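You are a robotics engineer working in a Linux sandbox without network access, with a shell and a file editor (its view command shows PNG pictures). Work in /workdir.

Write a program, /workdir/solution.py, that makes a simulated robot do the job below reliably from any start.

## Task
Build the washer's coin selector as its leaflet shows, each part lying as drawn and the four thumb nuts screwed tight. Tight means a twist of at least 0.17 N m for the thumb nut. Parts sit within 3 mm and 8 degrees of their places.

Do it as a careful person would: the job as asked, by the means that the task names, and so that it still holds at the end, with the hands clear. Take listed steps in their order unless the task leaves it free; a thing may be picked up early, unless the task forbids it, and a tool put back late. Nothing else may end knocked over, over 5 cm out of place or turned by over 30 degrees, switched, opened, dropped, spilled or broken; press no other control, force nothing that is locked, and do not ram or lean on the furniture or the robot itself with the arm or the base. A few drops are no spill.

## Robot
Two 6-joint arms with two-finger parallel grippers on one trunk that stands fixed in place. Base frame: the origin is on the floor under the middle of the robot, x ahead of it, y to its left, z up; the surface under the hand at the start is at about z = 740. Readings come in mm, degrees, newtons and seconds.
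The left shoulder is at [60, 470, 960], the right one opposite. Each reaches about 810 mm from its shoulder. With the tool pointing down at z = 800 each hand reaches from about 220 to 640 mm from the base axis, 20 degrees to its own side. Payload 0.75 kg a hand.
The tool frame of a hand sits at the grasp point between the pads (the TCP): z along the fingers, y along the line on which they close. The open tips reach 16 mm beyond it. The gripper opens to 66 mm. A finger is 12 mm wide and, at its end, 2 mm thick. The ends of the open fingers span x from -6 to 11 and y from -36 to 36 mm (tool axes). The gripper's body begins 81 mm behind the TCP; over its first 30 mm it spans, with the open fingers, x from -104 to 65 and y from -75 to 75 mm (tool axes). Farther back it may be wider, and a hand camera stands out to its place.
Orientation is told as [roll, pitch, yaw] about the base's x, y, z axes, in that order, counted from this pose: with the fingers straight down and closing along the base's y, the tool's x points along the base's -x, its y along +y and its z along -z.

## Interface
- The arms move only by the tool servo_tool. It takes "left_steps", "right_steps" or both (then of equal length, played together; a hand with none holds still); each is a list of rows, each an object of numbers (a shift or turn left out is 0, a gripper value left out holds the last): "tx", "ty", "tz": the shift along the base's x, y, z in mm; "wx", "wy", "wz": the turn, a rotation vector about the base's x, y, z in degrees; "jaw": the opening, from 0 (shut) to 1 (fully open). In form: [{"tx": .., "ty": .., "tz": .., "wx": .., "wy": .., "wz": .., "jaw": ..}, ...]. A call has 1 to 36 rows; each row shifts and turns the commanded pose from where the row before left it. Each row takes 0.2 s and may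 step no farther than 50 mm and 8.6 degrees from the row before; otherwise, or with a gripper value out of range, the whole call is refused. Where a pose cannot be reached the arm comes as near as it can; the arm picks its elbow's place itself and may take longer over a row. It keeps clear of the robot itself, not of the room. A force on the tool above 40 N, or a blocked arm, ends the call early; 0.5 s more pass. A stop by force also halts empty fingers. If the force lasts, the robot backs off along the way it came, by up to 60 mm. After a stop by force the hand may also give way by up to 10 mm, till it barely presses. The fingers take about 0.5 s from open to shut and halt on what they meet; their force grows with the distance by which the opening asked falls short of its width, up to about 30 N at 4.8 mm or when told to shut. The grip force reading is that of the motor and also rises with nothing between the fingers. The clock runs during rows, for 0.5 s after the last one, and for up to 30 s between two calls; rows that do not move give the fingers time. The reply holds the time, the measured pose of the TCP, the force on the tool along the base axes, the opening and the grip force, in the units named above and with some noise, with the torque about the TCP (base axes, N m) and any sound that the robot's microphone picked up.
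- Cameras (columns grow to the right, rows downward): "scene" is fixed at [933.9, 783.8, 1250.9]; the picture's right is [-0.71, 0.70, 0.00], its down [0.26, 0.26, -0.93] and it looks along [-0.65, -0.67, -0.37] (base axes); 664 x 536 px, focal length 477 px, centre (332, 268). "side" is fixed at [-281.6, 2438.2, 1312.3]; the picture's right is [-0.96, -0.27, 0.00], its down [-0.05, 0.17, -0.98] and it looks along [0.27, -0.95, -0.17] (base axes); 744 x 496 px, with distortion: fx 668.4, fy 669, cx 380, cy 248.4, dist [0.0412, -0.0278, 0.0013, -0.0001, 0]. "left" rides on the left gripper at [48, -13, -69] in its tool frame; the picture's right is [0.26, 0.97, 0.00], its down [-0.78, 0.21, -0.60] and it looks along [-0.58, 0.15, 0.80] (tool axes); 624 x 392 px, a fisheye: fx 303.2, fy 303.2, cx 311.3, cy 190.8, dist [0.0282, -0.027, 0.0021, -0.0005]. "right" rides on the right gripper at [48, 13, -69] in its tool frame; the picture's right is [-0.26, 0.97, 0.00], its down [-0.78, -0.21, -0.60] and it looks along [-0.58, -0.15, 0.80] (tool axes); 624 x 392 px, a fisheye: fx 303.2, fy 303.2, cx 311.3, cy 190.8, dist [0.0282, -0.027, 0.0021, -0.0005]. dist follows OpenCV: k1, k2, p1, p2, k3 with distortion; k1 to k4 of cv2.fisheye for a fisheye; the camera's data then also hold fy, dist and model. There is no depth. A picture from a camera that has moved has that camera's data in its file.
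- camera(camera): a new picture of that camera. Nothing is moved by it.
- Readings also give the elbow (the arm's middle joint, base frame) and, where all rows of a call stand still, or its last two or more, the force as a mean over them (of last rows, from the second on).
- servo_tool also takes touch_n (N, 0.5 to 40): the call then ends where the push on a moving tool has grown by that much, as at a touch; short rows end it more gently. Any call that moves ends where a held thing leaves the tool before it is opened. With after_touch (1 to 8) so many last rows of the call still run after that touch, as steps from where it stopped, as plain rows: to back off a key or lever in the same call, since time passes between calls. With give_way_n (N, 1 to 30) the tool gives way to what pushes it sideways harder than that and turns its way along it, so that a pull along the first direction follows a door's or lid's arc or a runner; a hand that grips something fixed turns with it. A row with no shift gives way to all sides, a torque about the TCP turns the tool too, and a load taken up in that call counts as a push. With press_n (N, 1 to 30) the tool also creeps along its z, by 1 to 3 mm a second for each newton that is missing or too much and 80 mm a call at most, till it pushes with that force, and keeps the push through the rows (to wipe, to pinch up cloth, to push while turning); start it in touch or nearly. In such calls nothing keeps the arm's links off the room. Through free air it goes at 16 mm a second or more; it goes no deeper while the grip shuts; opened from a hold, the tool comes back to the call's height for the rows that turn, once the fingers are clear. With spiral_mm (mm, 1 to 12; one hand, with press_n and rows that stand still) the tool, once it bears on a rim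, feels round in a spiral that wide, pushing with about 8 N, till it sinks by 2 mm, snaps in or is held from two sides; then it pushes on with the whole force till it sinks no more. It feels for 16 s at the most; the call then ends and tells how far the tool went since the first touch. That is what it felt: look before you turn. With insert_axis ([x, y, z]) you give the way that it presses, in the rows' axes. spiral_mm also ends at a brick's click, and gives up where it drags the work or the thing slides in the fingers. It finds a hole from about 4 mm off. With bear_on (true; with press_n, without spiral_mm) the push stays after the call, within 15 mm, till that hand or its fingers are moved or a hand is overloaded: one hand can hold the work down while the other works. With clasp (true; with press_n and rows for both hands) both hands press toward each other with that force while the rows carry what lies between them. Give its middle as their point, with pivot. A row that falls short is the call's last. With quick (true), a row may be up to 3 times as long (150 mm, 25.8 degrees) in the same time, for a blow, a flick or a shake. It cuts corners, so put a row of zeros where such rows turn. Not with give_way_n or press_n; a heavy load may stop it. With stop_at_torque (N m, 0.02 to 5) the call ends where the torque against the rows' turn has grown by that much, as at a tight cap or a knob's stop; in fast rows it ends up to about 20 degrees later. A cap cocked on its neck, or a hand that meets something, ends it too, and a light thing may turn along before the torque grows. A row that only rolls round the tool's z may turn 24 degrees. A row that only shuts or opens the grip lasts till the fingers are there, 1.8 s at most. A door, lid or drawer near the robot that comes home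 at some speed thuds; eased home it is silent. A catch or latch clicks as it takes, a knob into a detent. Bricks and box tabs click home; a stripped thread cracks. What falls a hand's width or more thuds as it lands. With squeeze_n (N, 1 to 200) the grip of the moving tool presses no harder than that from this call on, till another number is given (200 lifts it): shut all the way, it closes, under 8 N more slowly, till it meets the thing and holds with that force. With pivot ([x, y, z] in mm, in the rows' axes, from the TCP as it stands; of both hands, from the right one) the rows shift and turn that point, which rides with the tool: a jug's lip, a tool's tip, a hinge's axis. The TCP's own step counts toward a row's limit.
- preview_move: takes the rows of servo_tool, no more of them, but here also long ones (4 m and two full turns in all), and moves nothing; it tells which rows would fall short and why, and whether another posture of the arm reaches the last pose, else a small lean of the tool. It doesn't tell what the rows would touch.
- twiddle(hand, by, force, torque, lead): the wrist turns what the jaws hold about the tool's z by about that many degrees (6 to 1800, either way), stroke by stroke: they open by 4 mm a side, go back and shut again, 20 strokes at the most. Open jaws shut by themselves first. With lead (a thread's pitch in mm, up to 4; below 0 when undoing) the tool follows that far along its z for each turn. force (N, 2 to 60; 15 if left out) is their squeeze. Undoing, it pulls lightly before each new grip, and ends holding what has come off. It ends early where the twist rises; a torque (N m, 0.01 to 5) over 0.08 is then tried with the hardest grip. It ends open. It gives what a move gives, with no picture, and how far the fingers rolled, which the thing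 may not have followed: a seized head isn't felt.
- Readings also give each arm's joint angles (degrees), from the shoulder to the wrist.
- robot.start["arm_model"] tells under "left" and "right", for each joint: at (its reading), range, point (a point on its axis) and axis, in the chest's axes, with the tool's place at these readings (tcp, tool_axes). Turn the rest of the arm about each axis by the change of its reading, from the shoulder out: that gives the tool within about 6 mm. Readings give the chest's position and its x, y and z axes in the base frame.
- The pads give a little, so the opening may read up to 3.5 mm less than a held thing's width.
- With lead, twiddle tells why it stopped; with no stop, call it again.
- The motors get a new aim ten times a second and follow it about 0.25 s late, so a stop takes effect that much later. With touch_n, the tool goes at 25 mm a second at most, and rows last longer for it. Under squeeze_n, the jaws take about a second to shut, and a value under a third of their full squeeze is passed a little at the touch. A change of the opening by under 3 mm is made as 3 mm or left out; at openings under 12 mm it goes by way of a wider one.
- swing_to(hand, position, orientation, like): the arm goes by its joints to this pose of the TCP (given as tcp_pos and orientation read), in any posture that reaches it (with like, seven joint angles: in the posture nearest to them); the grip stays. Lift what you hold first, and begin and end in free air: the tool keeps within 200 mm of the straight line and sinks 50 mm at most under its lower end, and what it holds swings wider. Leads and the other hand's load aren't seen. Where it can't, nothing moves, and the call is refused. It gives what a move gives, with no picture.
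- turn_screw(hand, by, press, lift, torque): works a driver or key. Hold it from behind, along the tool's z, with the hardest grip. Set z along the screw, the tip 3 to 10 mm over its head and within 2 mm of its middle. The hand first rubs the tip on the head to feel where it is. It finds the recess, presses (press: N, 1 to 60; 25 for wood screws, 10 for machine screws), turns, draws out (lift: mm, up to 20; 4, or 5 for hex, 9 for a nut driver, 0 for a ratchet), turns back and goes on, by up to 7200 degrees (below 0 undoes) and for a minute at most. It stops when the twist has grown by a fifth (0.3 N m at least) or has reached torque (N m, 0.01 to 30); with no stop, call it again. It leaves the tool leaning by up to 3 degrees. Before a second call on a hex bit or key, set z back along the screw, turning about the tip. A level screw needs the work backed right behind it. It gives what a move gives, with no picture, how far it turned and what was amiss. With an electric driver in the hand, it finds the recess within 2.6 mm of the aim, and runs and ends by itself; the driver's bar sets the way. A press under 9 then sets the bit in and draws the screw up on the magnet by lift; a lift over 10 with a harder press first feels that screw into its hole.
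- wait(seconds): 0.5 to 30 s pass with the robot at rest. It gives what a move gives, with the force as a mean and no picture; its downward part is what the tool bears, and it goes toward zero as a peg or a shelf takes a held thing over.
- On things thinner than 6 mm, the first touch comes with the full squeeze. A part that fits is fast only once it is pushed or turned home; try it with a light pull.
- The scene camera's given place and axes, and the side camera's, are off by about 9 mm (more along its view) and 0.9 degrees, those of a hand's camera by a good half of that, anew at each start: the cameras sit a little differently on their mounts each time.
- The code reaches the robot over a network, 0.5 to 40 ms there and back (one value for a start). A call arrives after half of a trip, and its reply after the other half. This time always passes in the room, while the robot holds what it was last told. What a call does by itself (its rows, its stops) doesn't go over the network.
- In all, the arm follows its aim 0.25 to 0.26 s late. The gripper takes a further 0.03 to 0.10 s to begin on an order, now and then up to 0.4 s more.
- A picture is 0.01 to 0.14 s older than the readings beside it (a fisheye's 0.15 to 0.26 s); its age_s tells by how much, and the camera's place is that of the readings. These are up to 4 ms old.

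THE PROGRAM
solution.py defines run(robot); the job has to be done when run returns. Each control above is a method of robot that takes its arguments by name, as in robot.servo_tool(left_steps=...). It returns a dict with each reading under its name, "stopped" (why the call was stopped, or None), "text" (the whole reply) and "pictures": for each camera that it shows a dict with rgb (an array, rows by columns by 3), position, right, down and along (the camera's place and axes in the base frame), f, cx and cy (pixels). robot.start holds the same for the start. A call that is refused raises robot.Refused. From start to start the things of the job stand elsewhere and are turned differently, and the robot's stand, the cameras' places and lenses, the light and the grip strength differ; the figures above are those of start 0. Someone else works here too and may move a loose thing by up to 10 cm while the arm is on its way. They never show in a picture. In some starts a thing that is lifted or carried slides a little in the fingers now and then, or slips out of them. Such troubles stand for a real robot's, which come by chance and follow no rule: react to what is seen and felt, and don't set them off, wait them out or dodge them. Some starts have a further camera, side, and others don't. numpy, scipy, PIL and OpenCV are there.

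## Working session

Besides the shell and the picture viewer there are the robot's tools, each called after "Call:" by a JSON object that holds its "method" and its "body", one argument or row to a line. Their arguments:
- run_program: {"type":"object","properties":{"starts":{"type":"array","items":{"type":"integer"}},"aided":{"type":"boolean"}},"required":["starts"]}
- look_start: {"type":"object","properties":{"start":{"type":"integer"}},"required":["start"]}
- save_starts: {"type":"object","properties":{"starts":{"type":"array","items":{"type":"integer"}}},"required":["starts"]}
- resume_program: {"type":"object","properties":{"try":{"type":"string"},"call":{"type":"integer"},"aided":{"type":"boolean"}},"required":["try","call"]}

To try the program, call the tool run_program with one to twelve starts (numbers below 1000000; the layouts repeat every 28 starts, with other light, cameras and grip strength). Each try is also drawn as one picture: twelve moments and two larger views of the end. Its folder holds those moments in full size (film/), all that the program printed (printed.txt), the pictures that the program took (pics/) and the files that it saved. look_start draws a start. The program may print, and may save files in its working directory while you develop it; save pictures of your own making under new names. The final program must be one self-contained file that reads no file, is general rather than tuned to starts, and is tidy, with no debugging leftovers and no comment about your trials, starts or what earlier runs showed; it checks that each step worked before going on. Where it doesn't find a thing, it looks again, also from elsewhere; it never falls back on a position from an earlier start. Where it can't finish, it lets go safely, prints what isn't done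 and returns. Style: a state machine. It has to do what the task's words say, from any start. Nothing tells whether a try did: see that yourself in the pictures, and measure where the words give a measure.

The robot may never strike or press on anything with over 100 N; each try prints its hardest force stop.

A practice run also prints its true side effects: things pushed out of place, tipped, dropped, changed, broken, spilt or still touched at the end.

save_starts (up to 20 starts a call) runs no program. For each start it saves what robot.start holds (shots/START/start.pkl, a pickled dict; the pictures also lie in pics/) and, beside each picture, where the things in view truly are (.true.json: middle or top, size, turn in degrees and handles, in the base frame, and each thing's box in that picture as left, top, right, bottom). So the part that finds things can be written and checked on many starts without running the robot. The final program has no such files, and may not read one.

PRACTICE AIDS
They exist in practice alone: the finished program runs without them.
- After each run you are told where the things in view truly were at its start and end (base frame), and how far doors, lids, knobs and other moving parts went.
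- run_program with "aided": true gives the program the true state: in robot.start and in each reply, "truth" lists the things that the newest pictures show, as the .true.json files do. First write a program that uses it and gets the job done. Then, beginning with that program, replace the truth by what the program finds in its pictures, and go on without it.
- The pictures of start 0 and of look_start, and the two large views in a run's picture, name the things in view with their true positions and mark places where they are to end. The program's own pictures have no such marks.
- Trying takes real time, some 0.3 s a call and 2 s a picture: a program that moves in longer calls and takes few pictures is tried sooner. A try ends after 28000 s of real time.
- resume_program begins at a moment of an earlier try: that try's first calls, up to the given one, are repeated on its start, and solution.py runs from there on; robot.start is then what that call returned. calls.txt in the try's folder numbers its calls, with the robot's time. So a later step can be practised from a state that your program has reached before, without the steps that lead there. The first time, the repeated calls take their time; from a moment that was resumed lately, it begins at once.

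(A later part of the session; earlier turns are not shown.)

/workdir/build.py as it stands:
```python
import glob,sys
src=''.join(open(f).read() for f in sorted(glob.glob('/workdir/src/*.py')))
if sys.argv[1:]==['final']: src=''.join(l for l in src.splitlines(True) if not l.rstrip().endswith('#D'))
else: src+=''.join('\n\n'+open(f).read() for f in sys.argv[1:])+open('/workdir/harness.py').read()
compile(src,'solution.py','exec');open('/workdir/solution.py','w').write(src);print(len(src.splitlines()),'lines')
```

View /workdir/pics/m1.png

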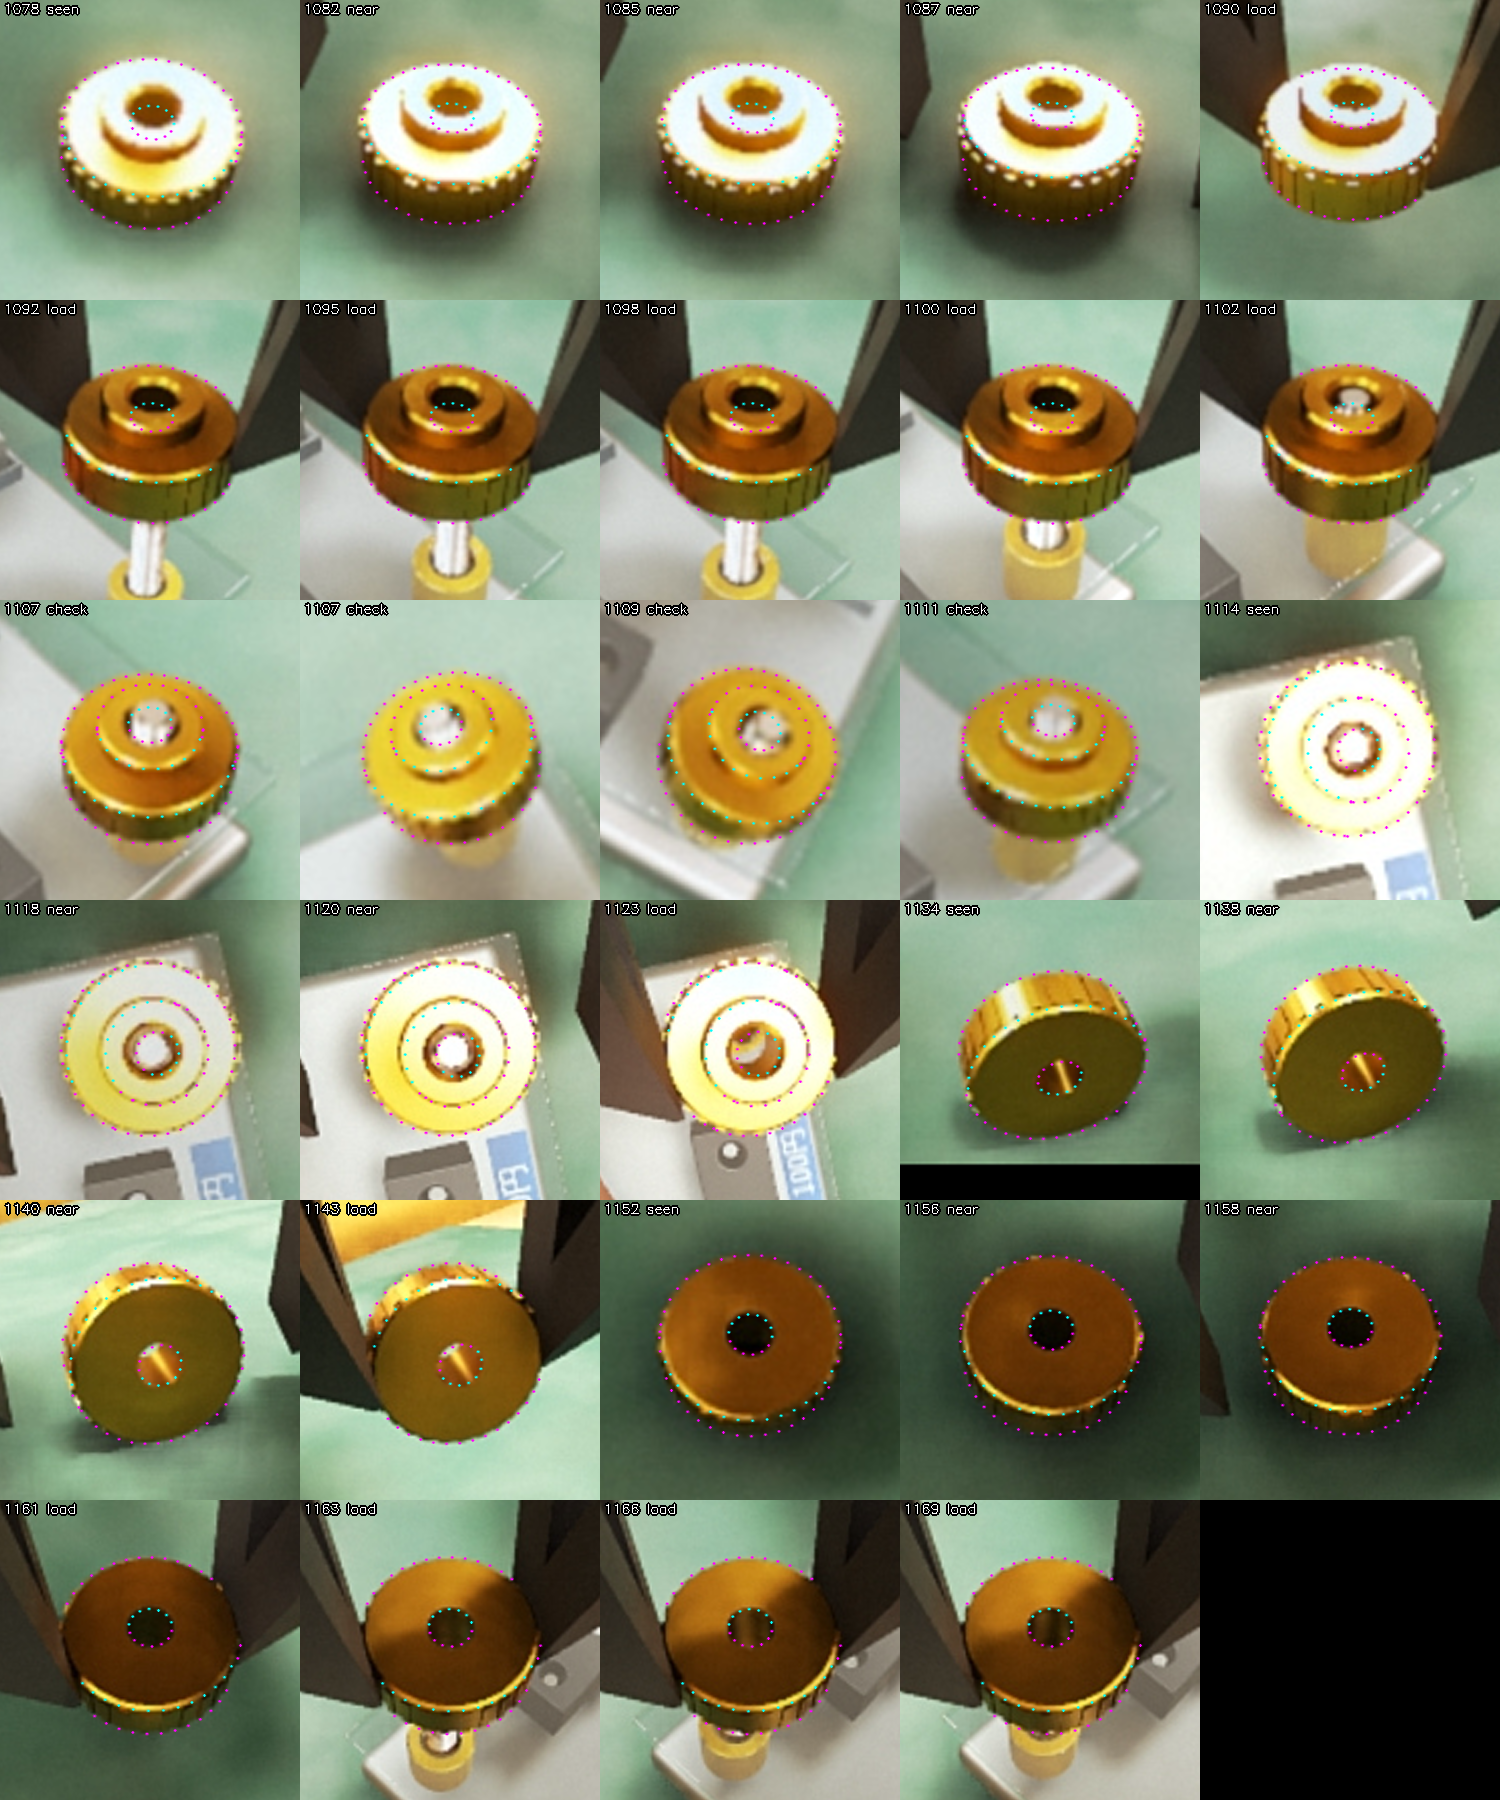

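```bash
cd /workdir && cat x.py && echo LIMIT=1900 > x.py && cp -r src src_bak7 && ls && wc -l src/*.py
```

```text
LIMIT=1215
RESUME=("034_start23",1076)
Vs.pkl
Vs2.pkl
Vs3.pkl
an1.py
an2.py
an3.py
an4.py
an5.py
an6.py
an7.py
an8.py
an9.py
ba2.py
ba_finger.py
ba_parts.py
ba_plate.py
ba_plate2.py
backoff.pkl
base_exp.py
build.py
cam.py
conf.pkl
dev.py
dg.py
downs.pkl
e1.py
e2.py
e3.py
ed.py
exp1.py
exp1a.py
exp2.py
exp3.py
exp4.py
exp5.py
exp6.py
exp7.py
flipnuts.pkl
harness.py
ins.pkl
kin.py
lib0.py
mock.py
old_d_arm.py
pics
places.pkl
q.py
rec.pkl
runs
shots
show.sh
solution.py
src
src_bak1
src_bak2
src_bak3
src_bak4
src_bak5
src_bak6
src_bak7
start0
sv.py
t1.py
t10.py
t11.py
t12.py
t13.py
t14.py
t15.py
t16.py
t17.py
t18.py
t19.py
t2.py
t20.py
t21.py
t22.py
t23.py
t24.py
t25.py
t26.py
t27.py
t28.py
t29.py
t3.py
t30.out
t30.py
t31.py
t32.py
t33.py
t34.py
t35.py
t36.py
t37.py
t38.pkl
t38.py
t39.py
t4.py
t40.py
t41.py
t42.py
t43.py
t44.py
t45.py
t46.py
t47.py
t48.py
t49.py
t5.py
t50.py
t51.py
t52.py
t53.py
t54.py
t55.py
t56.py
t57.py
t58.py
t59.py
t6.py
t60.py
t61.py
t62.py
t63.py
t64.py
t7.py
t8.out
t8.py
t9.py
tints.pkl
tr.py
truth_tab.py
vk.py
vq.py
vw.py
vz.py
x.py
   253 src/a_geometry.py
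   187 src/b_models.py
   182 src/c_vision.py
   297 src/d_arm.py
   119 src/e_calibration.py
   205 src/f_world.py
   366 src/g_plans.py
   272 src/h_finding.py
   628 src/i_job.py
  2509 total
```

```bash
cd /workdir && cat src/i_job.py
```

```text
# ------------------------------------------------------------------------------------------------ the job

NEAR_VIEWS = [(290, 20), (430, 20), (430, 180), (290, 180), (290, 340), (430, 340), (430, 500), (290, 500)]
FAR_VIEWS = [20, 180, 340, 500]
# Views of the plate for calibration: the tool's turn, its least lean, its distance, and the aim's offset.
PLATE_VIEWS = [(0, 0, 130, 0, 0), (80, 0, 110, 0, 0), (-80, 0, 110, 0, 0), (0, 30, 100, 0, 0), (0, -10, 80, -20, 60)]
# Tries at getting a part in: by how much it is shifted from where it seems to belong, or None for feeling round.
PECKS = [0, 0, None, 1, -1, None, 2, -2]
PITCH, TIGHT_TWIST, AMPLE_TWIST = 1.0, 0.175, 0.25


class PlateLost(Exception):
    """The plate is not where it was."""


class Screwing:
    """The work on one nut. It was last seen `offset` from its stud's known place, and `running` holds the twists that
    were read while it turned freely."""

    def __init__(self, stroke):
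        self.stroke, self.offset, self.running = stroke, np.zeros(3), []
        self.early_stops = self.firm_passes = 0


class Job:
    """The state machine. Each state is a method that returns the next state, or None at the end."""

    def __init__(self, robot):
        self.arms = [Arm(robot, side) for side in ("left", "right")]
        self.world = World(Calibration(self.arms))
        self.leads, self.last_place, self.doubts, self.is_inspected = [], None, [], False
        self.arm = self.thing = self.seat = self.move = self.stance = self.goal = self.target = self.screwing = None
        self.counts = Counter()

    def run(self, state):
        while state:
            note("==", state.__name__, getattr(getattr(self.thing, "kind", None), "name", ""), getattr(self.arm, "side", ""))  #D
            checkpoint(self, state)  #D
            try:
                state = state()
            except Slipped:
                state = self.slipped
            except Hindered as error:
                note("hindered", error)  #D
                state = self.hindered
            except PlateLost:
                state = self.find_plate

    def too_often(self, what, limit):
        self.counts[what] += 1
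        return self.counts[what] > limit

    # ---- moving and looking

    def park(self, arm):
        self.steer(arm, pose(TOOL_DOWN, (300, 430 * arm.sign, 940)))

    def steer(self, arm, T, opening=None):
        """Travels to T, by way of stops nearer to the shoulder if the straight route would graze a wall."""
        def drawn_in(T, mm):
            return shifted(T, mm * unit((arm.shoulder - T[:3, 3]) * [1, 1, 0]))

        def gap(stops):
            points = np.r_[GRIPPER_CORNERS, arm.load.corners] if arm.load else GRIPPER_CORNERS
            return min(self.world.wall_gap(carry(arm.pose_at(joints), points)) for joints in arm.route(stops))

        ways = [[T]] + [[drawn_in(arm.tool, mm), drawn_in(T, mm), T] for mm in (50, 100)]
        arm.travel(*(ways[0] if self.world.mat is None else max(ways, key=lambda stops: min(round(gap(stops)), 15))), opening=opening)

    def go(self, arm, T, opening=None):
        for other in self.arms:
            if other is not arm and other.tool[1, 3] * other.sign < 380:
                self.park(other)
        self.arm = arm
        self.steer(arm, T, opening)

    def look(self):
        return self.arm.look(self.world.blockers())

    def come_down(self, T):
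        return self.arm.come_down(T, self.world.blockers())

    def view(self, arm, target, distance, turn=0.0, least_lean=-15):
        self.go(arm, viewpoint(arm, np.asarray(target, float), distance, turn, least_lean), None if arm.load else FULL_OPENING)
        return self.look()

    def nearest_arm(self, place):
        return min(self.arms, key=lambda arm: np.linalg.norm(arm.shoulder - place))

    def sight_plate(self, picture):
        """Finds the plate in a near picture and learns from it. Returns its pose as this posture of the arm has it."""
        world = self.world
        prior = stiffness([0.3, 0.3, 0.6], [1.5, 1.5, 0.7])
        fit = fit_pose(PLATE, [picture], picture.best_shift(PLATE, world.plate, 6)[1], prior, expected=world.plate)
        if fit.score < 0.45:
            moved = search_plate(picture, world.plate, 6, 10)
            fit = moved if moved.score > fit.score + 0.04 else fit
        step = step_between(world.plate, fit.T)
        note("  sight", fit.score, fit.count, step)  #D
        keep("plate", picture, [("plate", fit.T)])  #D
        if fit.score < 0.38:
            raise PlateLost
        if np.linalg.norm(step[3:5]) > 3 or abs(step[2]) > 1.5:
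            world.calibration.loosen()
        world.calibration.add(picture, fit)
        return picture.arm.pose_at(picture.joints) @ inverse(picture.tool) @ fit.T

    def on_plate(self, picture):
        """The picture, told in the frame of the plate that it shows."""
        back = inverse(self.sight_plate(picture))
        picture.locate()
        return picture.placed(back @ picture.camera, [(shape, back @ T, margin) for shape, T, margin in picture.blockers])

    def side_view(self, seat, pictures):
        """One more picture of a seat, from a direction as unlike those of the others as the arm allows."""
        arm, target = self.arm, (self.world.plate @ seat)[:3, 3]
        known = [self.world.plate[:3, :3] @ (picture.eye - seat[:3, 3]) for picture in pictures]
        tools = [viewpoint(arm, target, 80, turn, lean) for turn in (-70, 0, 70) for lean in (0, 20)]
        self.go(arm, max(tools, key=lambda tool: min(angle((tool @ arm.mount)[:3, 3] - target, way) for way in known)))
        return self.on_plate(self.look())

    def sight_load(self, picture):
        """Finds how the part lies in the fingers, also if it has slid. Returns whether it was seen."""
        load, tool = picture.arm.load, picture.tool
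        kind = load.thing.kind

        def fitted(T, looseness):
            prior = stiffness([1.0, 2.0 * looseness, 1.0], [1.2 * looseness, 0.15, looseness], tool[:3, :3])
            return fit_pose(kind.shape, [picture], tool @ T, prior, (5, 3, 2))

        fit = fitted(load.anchor, 1.0)
        if fit.score < 0.5:
            starts = [shifted(turned(load.anchor, [0, tip, skew], PAD), [x, 0, z]) for tip in range(-30, 31, 10)
                      for skew in ([0] if kind.is_round else [0, -8, 8]) for x in range(-6, 7, 3) for z in range(-4, 9, 4)]
            starts.sort(key=lambda T: -picture.best_shift(kind.shape, tool @ T, 4)[0])
            slid = max((fitted(T, 2.0) for T in starts[:8]), key=lambda fit: fit.score)
            note("! slid?", fit.score, slid.score, step_between(load.anchor, inverse(tool) @ slid.T))  #D
            if slid.score > max(fit.score + 0.12, 0.55):
                fit, load.anchor = slid, inverse(tool) @ slid.T
        note("  load", fit.score, fit.weakest, step_between(load.anchor, inverse(tool) @ fit.T), (inverse(tool) @ fit.T)[:3, 3])  #D
        keep("load", picture, [(kind, fit.T)])  #D
        if fit.score > 0.4:
            load.T = inverse(tool) @ fit.T
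        picture.blockers.append((kind.shape, tool @ load.T, 1.0))
        return fit.score > 0.4

    def aim(self, picture):
        """From a picture of the load and the plate: the tool's pose at which the load would be in its seat."""
        self.sight_load(picture)
        return self.sight_plate(picture) @ self.goal @ inverse(self.arm.load.T)

    def let_go(self, opening):
        """Opens the fingers and draws them back; flatly at first if one lies under the part, so as not to lift it."""
        arm = self.arm
        arm.load = None
        arm.set_opening(opening)
        up, slope = way_up(arm.tool), abs(arm.tool[2, 1])
        clear = shifted(arm.tool, 24 * unit(up - 0.55 * slope ** 2 * EZ))
        path = arm.line(clear, 6.0) + arm.line(shifted(clear, (HOVER - 24 + 20 * slope) * up), 8.0, clear)
        arm.follow(path, FULL_OPENING, at_end=True)

    # ---- states: taking stock

    def survey(self):
        """Looks over the bench, calibrates both arms on the plate, and finds the parts."""
        world, pictures = self.world, []
        if self.too_often("survey", 3):
            return self.finish
        shift = 25 * (self.counts["survey"] - 1)
        for arm in self.arms:
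            taken = [self.view(arm, (x + shift, (y + shift) * arm.sign, MAT), 170) for x, y in NEAR_VIEWS]
            if not find_mount(arm, taken):
                return self.survey
            pictures += taken
        guess = max((guess_plate(picture.locate()) for picture in pictures if abs(picture.eye[1]) < 330), key=lambda found: found[0])[1]
        far = []
        for arm in sorted(self.arms, key=lambda arm: -arm.sign * guess[1, 3]):
            for turn, lean, distance, x, y in PLATE_VIEWS:
                picture = self.view(arm, guess[:3, 3] + [x, y * arm.sign, 0], distance, turn, lean)
                is_first = not world.calibration.counts[arm.side]
                fit = search_plate(picture, guess_plate(picture)[1] if is_first else guess, 8 if is_first else 4, 12)
                note("  plate", fit.score, fit.count, step_between(guess, fit.T))  #D
                if fit.score > 0.45:
                    world.calibration.add(picture, fit)
                    guess = world.plate
            if world.calibration.counts[arm.side] < 3:
                return self.survey
            far += [self.view(arm, (guess[0, 3] + 110, y * arm.sign, MAT), 170, 0, 10) for y in FAR_VIEWS]
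        pictures = [picture.locate() for picture in pictures + far]
        world.mat = find_mat(world.plate, pictures)
        if world.mat is None:
            return self.survey
        world.leaflet = find_leaflet(world.mat, [picture for picture in pictures[-len(far):] if abs(picture.eye[1]) < 300])
        for picture in pictures:
            picture.blockers += world.blockers()
        self.leads = take_stock(world, pictures)
        return self.choose

    def search(self):
        """Looks for a missing part: round where it was last, closely at doubtful finds, then all over the bench."""
        world = self.world
        self.leads = [lead for lead in self.leads if world.missing(lead.kind) and not world.explains(lead.T[:3, 3])]
        if self.last_place is not None:
            place, self.last_place = self.last_place, None
            pictures = [self.view(self.nearest_arm(place), place, 150, turn) for turn in (0, 60, -60)]
            self.leads += take_stock(world, pictures, with_plate=world.plate_depth(place) > -20)
        elif self.leads:
            place = max(self.leads, key=lambda lead: lead.score).T[:3, 3]
            take_stock(world, [self.view(self.nearest_arm(place), place, 85, turn) for turn in (-30, 30)], near=place)
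            self.leads = [lead for lead in self.leads if np.linalg.norm(lead.T[:3, 3] - place) > 25]
        elif not any(map(world.missing, KINDS)):
            return self.choose
        elif self.too_often("sweep", 4):
            return self.finish
        else:
            turn = 35 * (-1) ** self.counts["sweep"]
            spots = level_grid(world.mat, np.arange(-480, 481, 160), (-130, 10, 150)).reshape(-1, 3)
            pictures = [self.view(self.nearest_arm(spot), spot, 170, turn) for spot in spots]
            self.leads = take_stock(world, pictures, with_plate=self.counts["sweep"] > 1)
        return self.choose

    def find_plate(self):
        """Finds the plate again after it has moved."""
        world = self.world
        if self.too_often("plate lost", 8):
            return self.finish
        for turn in (0, 50, -50):
            picture = self.view(self.arm, world.plate[:3, 3], 140, turn).locate()
            rough = max((search_plate(picture, guess, 8, 12) for guess in (world.plate, guess_plate(picture)[1])),
                        key=lambda fit: fit.score)
            fit = fit_pose(PLATE, [picture.locate(world.fitted_blockers(rough.T))], rough.T, stiffness(3, 10))
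            note("  plate", fit.score, fit.count, step_between(world.plate, fit.T))  #D
            if fit.score > 0.42:
                world.calibration.loosen()
                world.calibration.add(picture, fit)
                return self.carry if self.arm.load else self.choose
        return self.find_plate

    # ---- states: moving a part

    def choose(self):
        """Takes up the leaflet's next open step, and plans a part's next move."""
        world = self.world
        if self.doubts:
            self.thing = self.doubts[-1]
            place = world.pose_of(self.thing)[:3, 3]
            arm = self.nearest_arm(place)
            self.go(arm, viewpoint(arm, place, 70))
            return self.check
        for self.thing in world.slack_nuts():
            return self.start_nut
        if self.last_place is not None or any(world.missing(lead.kind) for lead in self.leads):
            return self.search
        kinds = next((step for step in LEAFLET_STEPS if any(map(world.open_seats, step))), [])
        if kinds in ([], [COVER]) and not self.is_inspected:
            return self.inspect
        for thing in [thing for thing in world.things if thing.seat is None and thing.kind not in kinds]:
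            if not self.too_often(("vetted", thing), 3):
                if gets_hemmed_in(world, self.arms, thing) and self.plan_aside(thing):
                    return self.approach
                self.counts["vetted", thing] += 3
        for kind in kinds:
            if world.missing(kind):
                return self.search
            for self.thing, self.seat in pairings(world, self.arms, kind):
                self.move = plan_move(world, self.arms, self.thing, self.seat, 5.0 * (1 + self.counts["relay", id(self.seat)]))
                if self.move:
                    note("  plan", kind.name, self.move.arm.side, "cost", self.move.cost, "seat" if self.move.to_seat else "relay", "leans", lean_of(self.move.pick.tool), lean_of(self.move.place.tool), "width", self.move.hold.grip.width, self.thing.T[:3, 3])  #D
                    return self.finish if self.too_often(("approach", id(self.seat)), 30) else self.approach
        return self.make_way if kinds else self.finish

    def plan_aside(self, thing):
        """Plans to lay a part elsewhere before its turn. Returns whether there is a way."""
        self.thing, self.seat = thing, self.world.open_seats(thing.kind)[0]
        self.move = plan_relay(self.world, self.arms, thing)
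        note("! aside", thing.kind.name, thing.T[:3, 3], self.move and self.move.cost)  #D
        return self.move is not None

    def make_way(self):
        """There is no way to take the part: looks at it anew, and if that does not help, takes a neighbour away."""
        world, thing = self.world, self.thing
        note("! no plan", thing.kind.name, thing.T[:3, 3], angle(thing.T[:3, 2], EZ))  #D
        if self.too_often(("no way", thing.kind), 5):
            return self.finish
        if self.counts["no way", thing.kind] % 2 == 0:
            neighbours = [other for other in world.things if other is not thing and other.seat is None]
< truncated lines 289-336 >
...raight down round it."""
        arm, thing, pick = self.arm, self.thing, self.move.pick
        tips, up = carry(pick.tool, fingers(round(pick.opening)).corners)[:, 2].min(), way_up(pick.tool)
        above = up * (carry(thing.T, thing.kind.shape.corners)[:, 2].max() + 3 - tips) / up[2]
        arm.follow(arm.line(shifted(pick.tool, above + 8 * up), 8.0), pick.opening)
        thing.score = 0.0
        for _ in range(3):
            if not self.sight_part(self.come_down(shifted(pick.tool, above))):
                return self.give_up_hold
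            if arm.miss(shifted(pick.tool, above), 0.6) < 2.0:
                break
        arm.dip(pick.tool)
        return self.grasp

    def grasp(self):
        """Shuts the fingers once they stand well round the part, lifts it and checks that it is held."""
        arm, thing, pick, grip = self.arm, self.thing, self.move.pick, self.move.hold.grip
        is_seen = self.sight_part(self.look())
        note("  dipped", arm.miss(pick.tool, 0.6), step_between(pick.tool, arm.tool))  #D
        for _ in range(2):
            if is_seen and arm.miss(pick.tool, 0.6) > 2.5:
                is_seen = self.sight_part(self.come_down(pick.tool))
        if not is_seen or arm.miss(pick.tool, 0.6) > 4.0 or arm.tool[2, 3] > pick.tool[2, 3] + 5:
            return self.give_up_hold
        before = arm.tool  #D
        arm.shut()
        note("  grip", arm.opening, "of", grip.width, arm.reply[arm.side + "_finger_force"], step_between(before, arm.tool))  #D
        if not -4 < arm.opening - grip.width < 2.5:
            return self.give_up_hold
        thing.T = nearest_twin(thing.kind, thing.T, arm.tool @ inverse(self.move.hold.tool))
        arm.load = Load(thing, grip, pinched(thing.kind, grip, inverse(arm.tool) @ thing.T))
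        self.counts["peck"] = self.counts["balked"] = self.counts["lay"] = 0
        arm.rise(30)
        self.sight_load(self.look())
        arm.load.anchor = arm.load.T
        return self.carry

    def give_up_hold(self):
        note("! give up hold")  #D
        self.thing.failed_holds.append(self.move.hold)
        self.arm.trim = None
        self.let_go(self.move.pick.opening)
        return self.choose

    def carry(self):
        """Plans where the part goes, as it now lies in the fingers."""
        world, arm, thing = self.world, self.arm, self.thing
        held = arm.load.T
        self.stance = self.move.to_seat and seat_site(world, arm, thing, [Hold(arm.load.grip, inverse(held))], self.seat).best(0, 60)
        if not self.stance:
            return self.set_down
        self.goal = inverse(world.plate) @ self.stance.tool @ held
        self.go(arm, shifted(self.stance.tool, (thing.kind.catch + 14) * EZ))
        self.target = self.aim(self.look())
        return self.carry if self.has_pivoted(held) and not self.too_often("peck", len(PECKS)) else self.insert

    def set_down(self):
        """Lays the part on the mat; failing that, back where it was; failing that, below the fingers."""
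        world, arm, thing = self.world, self.arm, self.thing
        hold, part = Hold(arm.load.grip, inverse(arm.load.T)), arm.tool @ arm.load.T
        self.counts["relay", id(self.seat)] += 1
        self.stance = None
        if not self.too_often("lay", 1):
            poses, costs = resting_places(world, self.arms, thing, self.seat)
            self.stance = poses and floor_site(world, arm, thing, [hold], poses, costs).best(0, NO_WAY)
        below = pose(part[:3, :3], [*part[:2, 3], resting_height(thing.kind, part[:3, :3], float(world.floor(part[:3, 3])))])
        self.stance = self.stance or Stance((thing.T if self.counts["lay"] < 3 else below) @ hold.tool, hold.grip.width + 8, 0.0)
        T = self.stance.tool
        self.go(arm, shifted(T, 12 * EZ))
        self.come_down(shifted(T, 3 * EZ))
        arm.lower(shifted(T, -EZ), 1.5)
        part = arm.tool @ arm.load.T
        thing.T, thing.times_laid = settled(thing.kind, part, float(world.floor(part[:3, 3]))), thing.times_laid + 1
        self.let_go(self.stance.opening)
        return self.choose

    def insert(self):
        """Lines the part up just over its pins, studs or pocket, and tries whether it goes in."""
        arm, kind = self.arm, self.thing.kind
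        if self.too_often("peck", len(PECKS)):
            self.thing.failed_holds.append(self.move.hold)
            return self.set_down
        shift, held = PECKS[self.counts["peck"] - 1], arm.load.T
        offset = (shift or 0) * unit(np.cross(arm.tool[:3, 1], EZ)) + kind.catch * EZ
        for tolerance in (0.5, 0.5, 0.6, 0.7, 0.9):
            self.target = self.aim(self.come_down(shifted(self.target, offset + 2.5 * EZ)))
            if self.has_pivoted(held):
                return self.carry
            if arm.miss(shifted(self.target, offset + 2.5 * EZ)) < tolerance:
                break
        dip = min(6.5, kind.catch + 0.5)
        entered = shifted(self.target, offset - dip * EZ)
        feels = shift is None and kind.catch <= PIN_TOP
        for attempt in (lambda: arm.dip(entered), arm.feel_for_hole if feels else lambda: arm.lower(entered, 2.0)):
            attempt()
            is_in, way_home = self.has_entered(dip - 2.3)
            if is_in:
                self.target = pose(entered[:3, :3], arm.tool[:3, 3] + way_home)
                return self.put_home
            if self.has_pivoted(held):
                return self.carry
        arm.rise(8 + max(0.0, kind.catch + way_home[2] - 2))
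        return self.insert

    def has_pivoted(self, held):
        return np.linalg.norm(step_between(held, self.arm.load.T)[:3]) > 6

    def has_entered(self, least_depth):
        """Looks whether the load has gone so far down on what takes it. Returns that, and its way to the seat."""
        arm = self.arm
        target = self.aim(self.look())
        part, home = arm.tool @ arm.load.T, target @ arm.load.T
        way = (home - part)[:3, 3]
        depth, tilt = self.thing.kind.catch + way[2], angle(part[:3, 2], home[:3, 2])
        is_in = depth > least_depth and np.linalg.norm(way[:2]) < np.clip(1.9 + 0.6 * depth, 3.2, 6) and tilt < 12
        note("  peck" if self.counts["peck"] == 1 and is_in else "! peck", self.counts["peck"], is_in, -way, "depth", depth, "of", least_depth, "tilt", tilt)  #D
        return is_in, way

    def put_home(self):
        """Slides the part down into its seat and lets go, unless it has come off what takes it."""
        arm, kind = self.arm, self.thing.kind
        arm.lower(shifted(self.target, kind.short_of_seat * EZ), 3.0)
        note("  home", step_between(self.target, arm.tool))  #D
        if not self.has_entered(min(kind.catch - 2.5, 4.5))[0]:
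            return self.carry
        self.thing.seat, self.is_inspected = self.seat, False
        self.doubts.append(self.thing)
        self.let_go(self.stance.opening)
        return self.check

    def check(self):
        """Looks from several sides whether a part sits in its seat. If not, it counts as loose again."""
        world, thing = self.world, self.thing
        pictures = [self.on_plate(self.look())]
        for _ in range(3):
            pictures.append(self.side_view(thing.seat, pictures))
            found = find_at_seat(world, thing, pictures)
            note("  CHECK", thing.kind.name, len(pictures), found.score, step_between(thing.seat, found.T))  #D
            [keep("check", picture, [(thing.kind, found.T)]) for picture in pictures[-2 + (len(pictures) > 2):]]  #D
            if is_home(thing, found):
                break
        self.doubts.remove(thing)
        thing.is_tight &= is_home(thing, found)
        if is_home(thing, found):
            height = found.T[2, 3] - thing.seat[2, 3]
            thing.height = height if abs(height - thing.height) > 3.5 else thing.height
            return self.choose
        note("! not home")  #D
        thing.seat, thing.T, thing.height = None, world.plate @ found.T, thing.kind.short_of_seat
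        return self.choose if found.score > 0.42 else self.lose()

    def inspect(self):
        """Before the cover goes on, and at the end: looks whether what was fitted still sits."""
        world, pictures = self.world, []
        for arm in self.arms:
            target = world.plate[:3, 3] + 45 * arm.sign * EY
            pictures += [self.on_plate(self.view(arm, target, 105, turn, lean)) for turn, lean in ((-50, 0), (50, 15))]
        for thing in world.uncovered():
            if thing.seat is not None:
                found = find_at_seat(world, thing, pictures)
                note("  INSPECT", thing.kind.name, found.score, step_between(thing.seat, found.T))  #D
                self.doubts += [] if is_home(thing, found) else [thing]
        self.is_inspected = True
        return self.choose

    # ---- states: screwing a nut down

    def start_nut(self):
        """Plans the strokes that turn the nut."""
        self.screwing = Screwing(plan_stroke(self.world, self.arms, self.thing))
        if not self.screwing.stroke or self.too_often(("start nut", id(self.thing.seat)), 6):
            return self.finish
        note("! stroke", self.screwing.stroke.arm.side, self.screwing.stroke.span, lean_of(self.screwing.stroke.tool))  #D
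        return self.turn_nut

    def grip_nut(self):
        """Shuts the fingers on the nut's rim. Returns the nut's middle, or None if it is not there."""
        world, nut, screwing, arm = self.world, self.thing, self.screwing, self.screwing.stroke.arm
        rise = np.clip(nut.height, 0, NUT.short_of_seat) * EZ
        middle, T = shifted(world.pose_of(nut), rise), shifted(world.plate @ screwing.stroke.tool, rise + 0.5 * EZ)
        self.go(arm, shifted(T, screwing.offset + 14 * EZ), Stroke.OPENING)
        for _ in range(4):
            picture = arm.come_down(shifted(T, screwing.offset), world.blockers(without=nut))
            expected = shifted(middle, screwing.offset)
            start = along_ray(picture, picture.best_shift(NUT.shape, expected, 6)[1], middle[2, 3])
            fit = fit_pose(NUT.shape, [picture], start, stiffness(0.5, [2, 2, 0.4]), (4, 3, 2), expected)
            note("  nut", fit.score, fit.T[:3, 3] - middle[:3, 3], "height", nut.height)  #D
            keep("nut", picture, [(NUT, fit.T)])  #D
            screwing.offset = (fit.T - middle)[:3, 3] * [1, 1, 0]
            if fit.score < 0.25 or np.linalg.norm(screwing.offset) > 8:
                return None
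            if arm.miss(shifted(T, screwing.offset)) < 1.3:
                break
        arm.shut()
        note("  nutgrip", arm.opening, arm.reply[arm.side + "_finger_force"], step_between(shifted(T, screwing.offset), arm.tool))  #D
        return middle[:3, 3] + screwing.offset if 21 < arm.opening < 27 else None

    def release_nut(self):
        if self.arm.opening < 20:
            self.arm.relax()
            self.arm.rise(20)
        self.arm.set_opening(Stroke.OPENING)

    def doubt_nut(self):
        note("! doubt nut", self.thing.height)  #D
        self.doubts.append(self.thing)
        self.release_nut()
        return self.choose

    def turn_nut(self):
        """Turns the nut down by one stroke. It is seated when it gets stiff near the end of its thread."""
        nut, screwing, middle = self.thing, self.screwing, self.grip_nut()
        arm = self.arm
        if middle is None or screwing.early_stops > 3:
            return self.doubt_nut
        nut.height -= PITCH * max(8, arm.screw(arm.tool, middle, np.arange(8, screwing.stroke.span + 1, 8), 0.12)) / 360
        is_stiff = bool(arm.reply["stopped"])
        note("  turned", nut.height, "twist", arm.twist, "open", arm.opening, arm.reply[arm.side + "_force"])  #D
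        screwing.running += [] if is_stiff or nut.height < 0.5 else [arm.twist]
        screwing.early_stops += is_stiff
        self.release_nut()
        return self.nip_up if nut.height < (2.5 if is_stiff else -0.4) else self.turn_nut

    def nip_up(self):
        """Turns the nut on in small steps and reads the twist, until that is ample or the fingers have slipped."""
        nut, screwing, middle = self.thing, self.screwing, self.grip_nut()
        arm = self.arm
        if middle is None:
            return self.doubt_nut
        start, friction, twists = arm.tool, np.median(screwing.running + [0.07]), []
        for turn in np.arange(2.5, 46, 2.5):
            arm.screw(start, middle, [turn], 1.0)
            twists.append(arm.twist - friction)
            if sum(twist > AMPLE_TWIST for twist in twists) > 1 or arm.opening < 20:
                break
        note("! nip", nut.height, "friction", friction, "max", max(twists))  #D
        note("  twists", np.array(twists), arm.opening)  #D
        self.release_nut()
        screwing.firm_passes += sum(twist > TIGHT_TWIST for twist in twists) > 1
        if screwing.firm_passes > 1:
            nut.is_tight, nut.height, self.is_inspected = True, 0.0, False
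            arm.rise(30)
            return self.choose
        if self.too_often(("nip up", id(nut.seat)), 12):
            return self.finish
        if max(twists) > 0.1:
            return self.nip_up
        nut.height = max(nut.height, 0.5)
        return self.turn_nut

    # ---- states: troubles and the end

    def slipped(self):
        """The part has fallen: it is looked for below the fingers."""
        arm = self.arm
        note("! slipped")  #D
        self.thing.T, arm.load = arm.tool @ arm.load.T, None
        arm.rise(30)
        return self.lose()

    def hindered(self):
        """Backs away from what stopped the arm, and goes on in another way if that was not the first time."""
        arm = self.arm
        if self.too_often("hindered", 25):
            return self.finish
        arm.relax()
        if not arm.load and arm.opening < Stroke.OPENING - 2:
            arm.set_opening(arm.opening + 6)
        arm.rise(25)
        if self.counts["hindered"] > 18 or self.counts["finish"]:
            return self.finish
        if self.move:
            self.thing.failed_holds.append(self.move.hold)
        if arm.load:
            return self.set_down if self.too_often("balked", 1) else self.carry
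        return self.survey if self.world.mat is None else self.choose

    def finish(self):
        """Lays down what is held, takes the hands away and tells what is not done."""
        world = self.world
        if not self.too_often("finish", 5):
            if self.arm and self.arm.load:
                self.set_down()
            for arm in sorted(self.arms, key=lambda arm: arm is not self.arm):
                self.park(arm)
        undone = [f"{kind.name} not fitted" for kind in KINDS for _ in world.open_seats(kind)]
        undone += ["nut not tight" for _ in world.slack_nuts()]
        print("Not done: " + ", ".join(undone) if undone else "The coin selector is built.")


def run(robot):
    job = Job(robot)
    job.run(job.survey)
```

```bash
cd /workdir && cat x.py && nproc && time python3 mock.py 0.05 5 14 2>&1 | tail -20; python3 build.py x.py && python3 -c "import ast;ast.parse(open('solution.py').read())" && wc -l solution.py
```

```text
LIMIT=1900
2
The coin selector is built.
5 741 32 Counter({'choose': 34, 'carry': 30, 'approach': 25, 'line_up': 24, 'grasp': 24, 'insert': 22, 'check': 19, 'put_home': 18, 'nip_up': 8, 'nip': 8, 'slid?': 6, 'set_down': 6, 'peck': 6, 'start_nut': 4, 'stroke': 4, 'turn_nut': 4, 'slipped': 2, 'inspect': 2, 'search': 1, 'find_plate': 1, 'finish': 1})
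The coin selector is built.
14 799 62 Counter({'choose': 38, 'carry': 29, 'approach': 24, 'line_up': 23, 'grasp': 23, 'insert': 22, 'check': 21, 'put_home': 19, 'nip_up': 12, 'nip': 9, 'peck': 7, 'start_nut': 7, 'stroke': 7, 'turn_nut': 7, 'slid?': 6, 'set_down': 4, 'doubt_nut': 3, 'doubt': 3, 'slipped': 2, 'inspect': 2, 'search': 1, 'finish': 1})
2569 lines
2569 solution.py
real	1m33.654s
user	1m34.140s
sys	0m0.266s
```

```bash
cd /workdir && sed -n 285,340p src/i_job.py; cat harness.py; cat dg.py
```

```text
        if self.too_often(("no way", thing.kind), 5):
            return self.finish
        if self.counts["no way", thing.kind] % 2 == 0:
            neighbours = [other for other in world.things if other is not thing and other.seat is None]
            for other in sorted(neighbours, key=lambda other: np.linalg.norm(other.T[:3, 3] - thing.T[:3, 3])):
                if overlap(world, thing, other, 40) and self.plan_aside(other):
                    return self.approach
        self.leads.append(thing)
        world.things.remove(thing)
        return self.search

    def approach(self):
        """Hovers over the part and makes sure that it lies as planned."""
        thing, pick = self.thing, self.move.pick
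        self.go(self.move.arm, shifted(pick.tool, HOVER * way_up(pick.tool)), min(pick.opening + 16, FULL_OPENING))
        picture = self.look()
        seen = find_again(self.world, thing, picture)
        note("  seen", seen.score, step_between(thing.T, nearest_twin(thing.kind, seen.T, thing.T)))  #D
        keep("seen", picture, [(thing.kind, seen.T)])  #D
        if seen.score < 0.4:
            return self.lose()
        change = self.correct(seen.T)
        leeway = 16 if strain(self.arm, pick.tool) < NO_WAY else 3
        return self.line_up if np.linalg.norm(change[:3]) < 10 and np.linalg.norm(change[3:]) < leeway else self.choose

    def correct(self, T):
        """Takes T as the part's pose, and lets the planned pick follow. Returns the change."""
        kind, old = self.thing.kind, self.thing.T
        new = nearest_twin(kind, levelled(kind, T), old)
        self.thing.T, self.move.pick.tool = new, new @ inverse(old) @ self.move.pick.tool
        return step_between(old, new)

    def lose(self):
        self.world.things.remove(self.thing)
        self.last_place = np.r_[self.thing.T[:2, 3], MAT]
        return self.choose

    def sight_part(self, picture):
        """Corrects the part's pose from a picture taken just over it. Returns whether it is still seen there."""
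        thing, shape = self.thing, self.thing.kind.shape
        start = picture.best_shift(shape, thing.T, 8)[1]
        fit = fit_pose(shape, [picture], start, stiffness([1.5, 1.5, 4], [2, 2, 1.2]), (4, 3, 2), thing.T)
        note("  near", fit.score, fit.weakest, step_between(thing.T, fit.T))  #D
        keep("near", picture, [(thing.kind, fit.T)])  #D
        if fit.score < max(0.3, 0.55 * thing.score):
            return False
        thing.score = max(thing.score, fit.score)
        self.correct(fit.T)
        return True

    def line_up(self):
        """Lines the open fingers up just over the part, and goes straight down round it."""
        arm, thing, pick = self.arm, self.thing, self.move.pick
        tips, up = carry(pick.tool, fingers(round(pick.opening)).corners)[:, 2].min(), way_up(pick.tool)
        above = up * (carry(thing.T, thing.kind.shape.corners)[:, 2].max() + 3 - tips) / up[2]
        arm.follow(arm.line(shifted(pick.tool, above + 8 * up), 8.0), pick.opening)


# ================================================================ development harness
import pickle, time, traceback
np.set_printoptions(precision=2, suppress=True, linewidth=220)
_log = []; _notes = []; _t0 = time.time(); _calls = [0]
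def note(*a):
    line = f"[{_calls[0]}] " + " ".join(f"{x:.2f}" if isinstance(x, (float, np.floating)) else str(x) for x in a)
    if not _notes: _notes.append(open("notes.txt", "w"))
    _notes[0].write(line + "\n"); _notes[0].flush()
def keep(tag, picture, items=()):
    _log.append(("keep", tag, _calls[0], picture.data.get("call"), picture.camera, picture.blockers[0][1], getattr(picture, "opening", 66.0), [(getattr(k, "name", k), T) for k, T in items]))
class Spy:
    def __init__(self, robot): self._r = robot; self.start = robot.start; self.Refused = robot.Refused; self.truth = {}
    def __getattr__(self, name):
        f = getattr(self._r, name)
        def call(**k):
            if _calls[0] >= globals().get("LIMIT", 1500): raise SystemExit("call limit")
            r = f(**k); _calls[0] += 1
            q = {a: b for a, b in r.items() if a != "pictures"}
            for cam, p in (r.get("pictures") or {}).items():
                p["call"] = _calls[0]
                q["pic"] = {**p, "rgb": cv2.imencode(".jpg", p["rgb"], [cv2.IMWRITE_JPEG_QUALITY, 97, cv2.IMWRITE_JPEG_SAMPLING_FACTOR, cv2.IMWRITE_JPEG_SAMPLING_FACTOR_444])[1]}
            _log.append((name, _calls[0], k, q))
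            extra = [l for l in r["text"].split("\n") if not l.startswith(("left_", "right_", "time_s", "chest", "head pan")) and "joints allow" not in l and "stops so far" not in l]
            if name != "camera" and (extra or r["stopped"]): note("   >>", name, " | ".join(extra)[:400])
            return r
        return call
_states = {}
_shared = {id(o): n for n, o in [((k.name, "kind"), k) for k in KINDS] + [((k.name, "seat", i), T) for k in KINDS for i, T in enumerate(k.seats)]}
_shared_back = dict([((k.name, "kind"), k) for k in KINDS] + [((k.name, "seat", i), T) for k in KINDS for i, T in enumerate(k.seats)])
_CL = ("Job", "Arm", "World", "Calibration", "Thing", "Load", "Move", "Hold", "Stance", "Grip", "Screwing", "Stroke")
import io
class _P(pickle.Pickler):
    def persistent_id(self, o):
        if isinstance(o, Spy): return ("robot",)
        if isinstance(o, type) and o.__name__ in _CL: return ("class", o.__name__)
        if isinstance(o, dict) and "pictures" in o: return ("reply", {a: b for a, b in o.items() if a != "pictures"})
        return _shared.get(id(o))
def checkpoint(job, state):
    f = io.BytesIO(); _P(f).dump((job, state.__name__)); _states[_calls[0]] = f.getvalue()
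def restore(blob, robot):
    class U(pickle.Unpickler):
        def persistent_load(self, p): return robot if p[0] == "robot" else globals()[p[1]] if p[0] == "class" else p[1] if p[0] == "reply" else _shared_back[p]
    return U(io.BytesIO(blob)).load()
_run = run
if "RESUME" in globals():
    def _run(robot):
        job, name = restore(pickle.load(open(f"/workdir/runs/{RESUME[0]}/states.pkl", "rb"))[RESUME[1]], robot); _calls[0] = RESUME[1]
        resumed(job, robot) if "resumed" in globals() else job.run(getattr(job, name))
def run(robot):
    try: _run(Spy(robot))
    except SystemExit as e: note("stop", e)
    except BaseException:
        note(traceback.format_exc()); print(traceback.format_exc()[-700:])
    finally:
        pickle.dump(_log, open("log.pkl", "wb")); pickle.dump(_states, open("states.pkl", "wb")); import resource; print("MB", resource.getrusage(0).ru_maxrss // 1024, end=" "); print(f"calls {_calls[0]} real {time.time() - _t0:.0f} cpu {time.process_time():.0f}")
"""dg.py run_prefix...: compact digest"""
import sys,glob,re,os
import numpy as np
def nums(s): return [float(x) for x in re.findall(r'-?\d+\.?\d*',s)]
for d in [d for a in sys.argv[1:] for d in sorted(glob.glob('/workdir/runs/'+a+'*'))]:
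    out=[];last=None
    for l in open(d+'/notes.txt'):
        m=re.match(r'\[(\d+)\] +(.*)',l)
        if not m: out.append('\n'+l.strip()[:150]);continue
        n,t=int(m[1]),m[2]
        if t.startswith('plan'):
            k=re.match(r'plan (.*) (left|right) cost (\S+) (\w+) leans (\S+) (\S+)',t);out.append(f"|{n} {k[1].replace(' ','')[:6]} {k[2][0].upper()}{'>' if k[4]=='relay' else ''}{float(k[5]):.0f}/{float(k[6]):.0f}")
        elif t.startswith(('peck','! peck')):
            v=nums(t);ok='True' in t
            if t[0]=='!' or v[-1]>7: out.append(f"{'p' if ok else 'P'}{v[-3]:.0f}(xy{np.hypot(v[-5],v[-6]):.1f},t{v[-1]:.0f})")
        elif t.startswith(('CHECK','INSPECT')):
            v=nums(t);sc=v[-7];far=abs(v[-1]-6*('nut' in t and t[0]=='C'))>1.5 or np.hypot(v[-2],v[-3])>1.2 or np.linalg.norm(v[-6:-3])>3.5
            if t[0]=='C' or far or sc<.4: out.append(t[0]+(t.split()[1][:4] if t[0]=='I' else '')+f"{sc:.2f}"[1:]+(f"(z{v[-1]:.1f},xy{np.hypot(v[-2],v[-3]):.1f},a{np.linalg.norm(v[-6:-3]):.0f})" if far else ''))
        elif t.startswith('! slid?'): v=nums(t);out.append('SLID' if v[1]>v[0]+.12 else f's{v[0]:.1f}')
        elif t.startswith('grip'):
            v=nums(t)
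            if not -4<v[0]-v[1]<2.5: out.append(f'GRIP{v[0]:.0f}/{v[1]:.0f}')
        elif t.startswith('seen') and nums(t)[0]<.5: out.append(f'seen{nums(t)[0]:.2f}')
        elif t.startswith('near') and nums(t)[0]<.45: out.append(f'near{nums(t)[0]:.2f}')
        elif t.startswith('>>') and 'torque' in t: out.append('TQ')
        elif t.startswith('>>'): out.append(f'[{n} {t[3:75]}]')
        elif t.startswith('!'): out.append(f'[{n}{t[:100]}]')
        elif t.startswith('== ') and t.split()[1] not in('choose','approach','grasp','carry','insert','check','put_home','start_nut','line_up','nip_up','doubt_nut','give_up_hold'): out.append(t.split()[1].upper()[:7])
        elif t.startswith(('stop','Trace')): out.append(t[:30])
    s=re.sub(r'\b(\S+)( \1(?= |$))+',lambda m:f"{m[1]}x{len(m[0].split())}",' '.join(out));print(os.path.basename(d),f'({n})',s,'\n')
```

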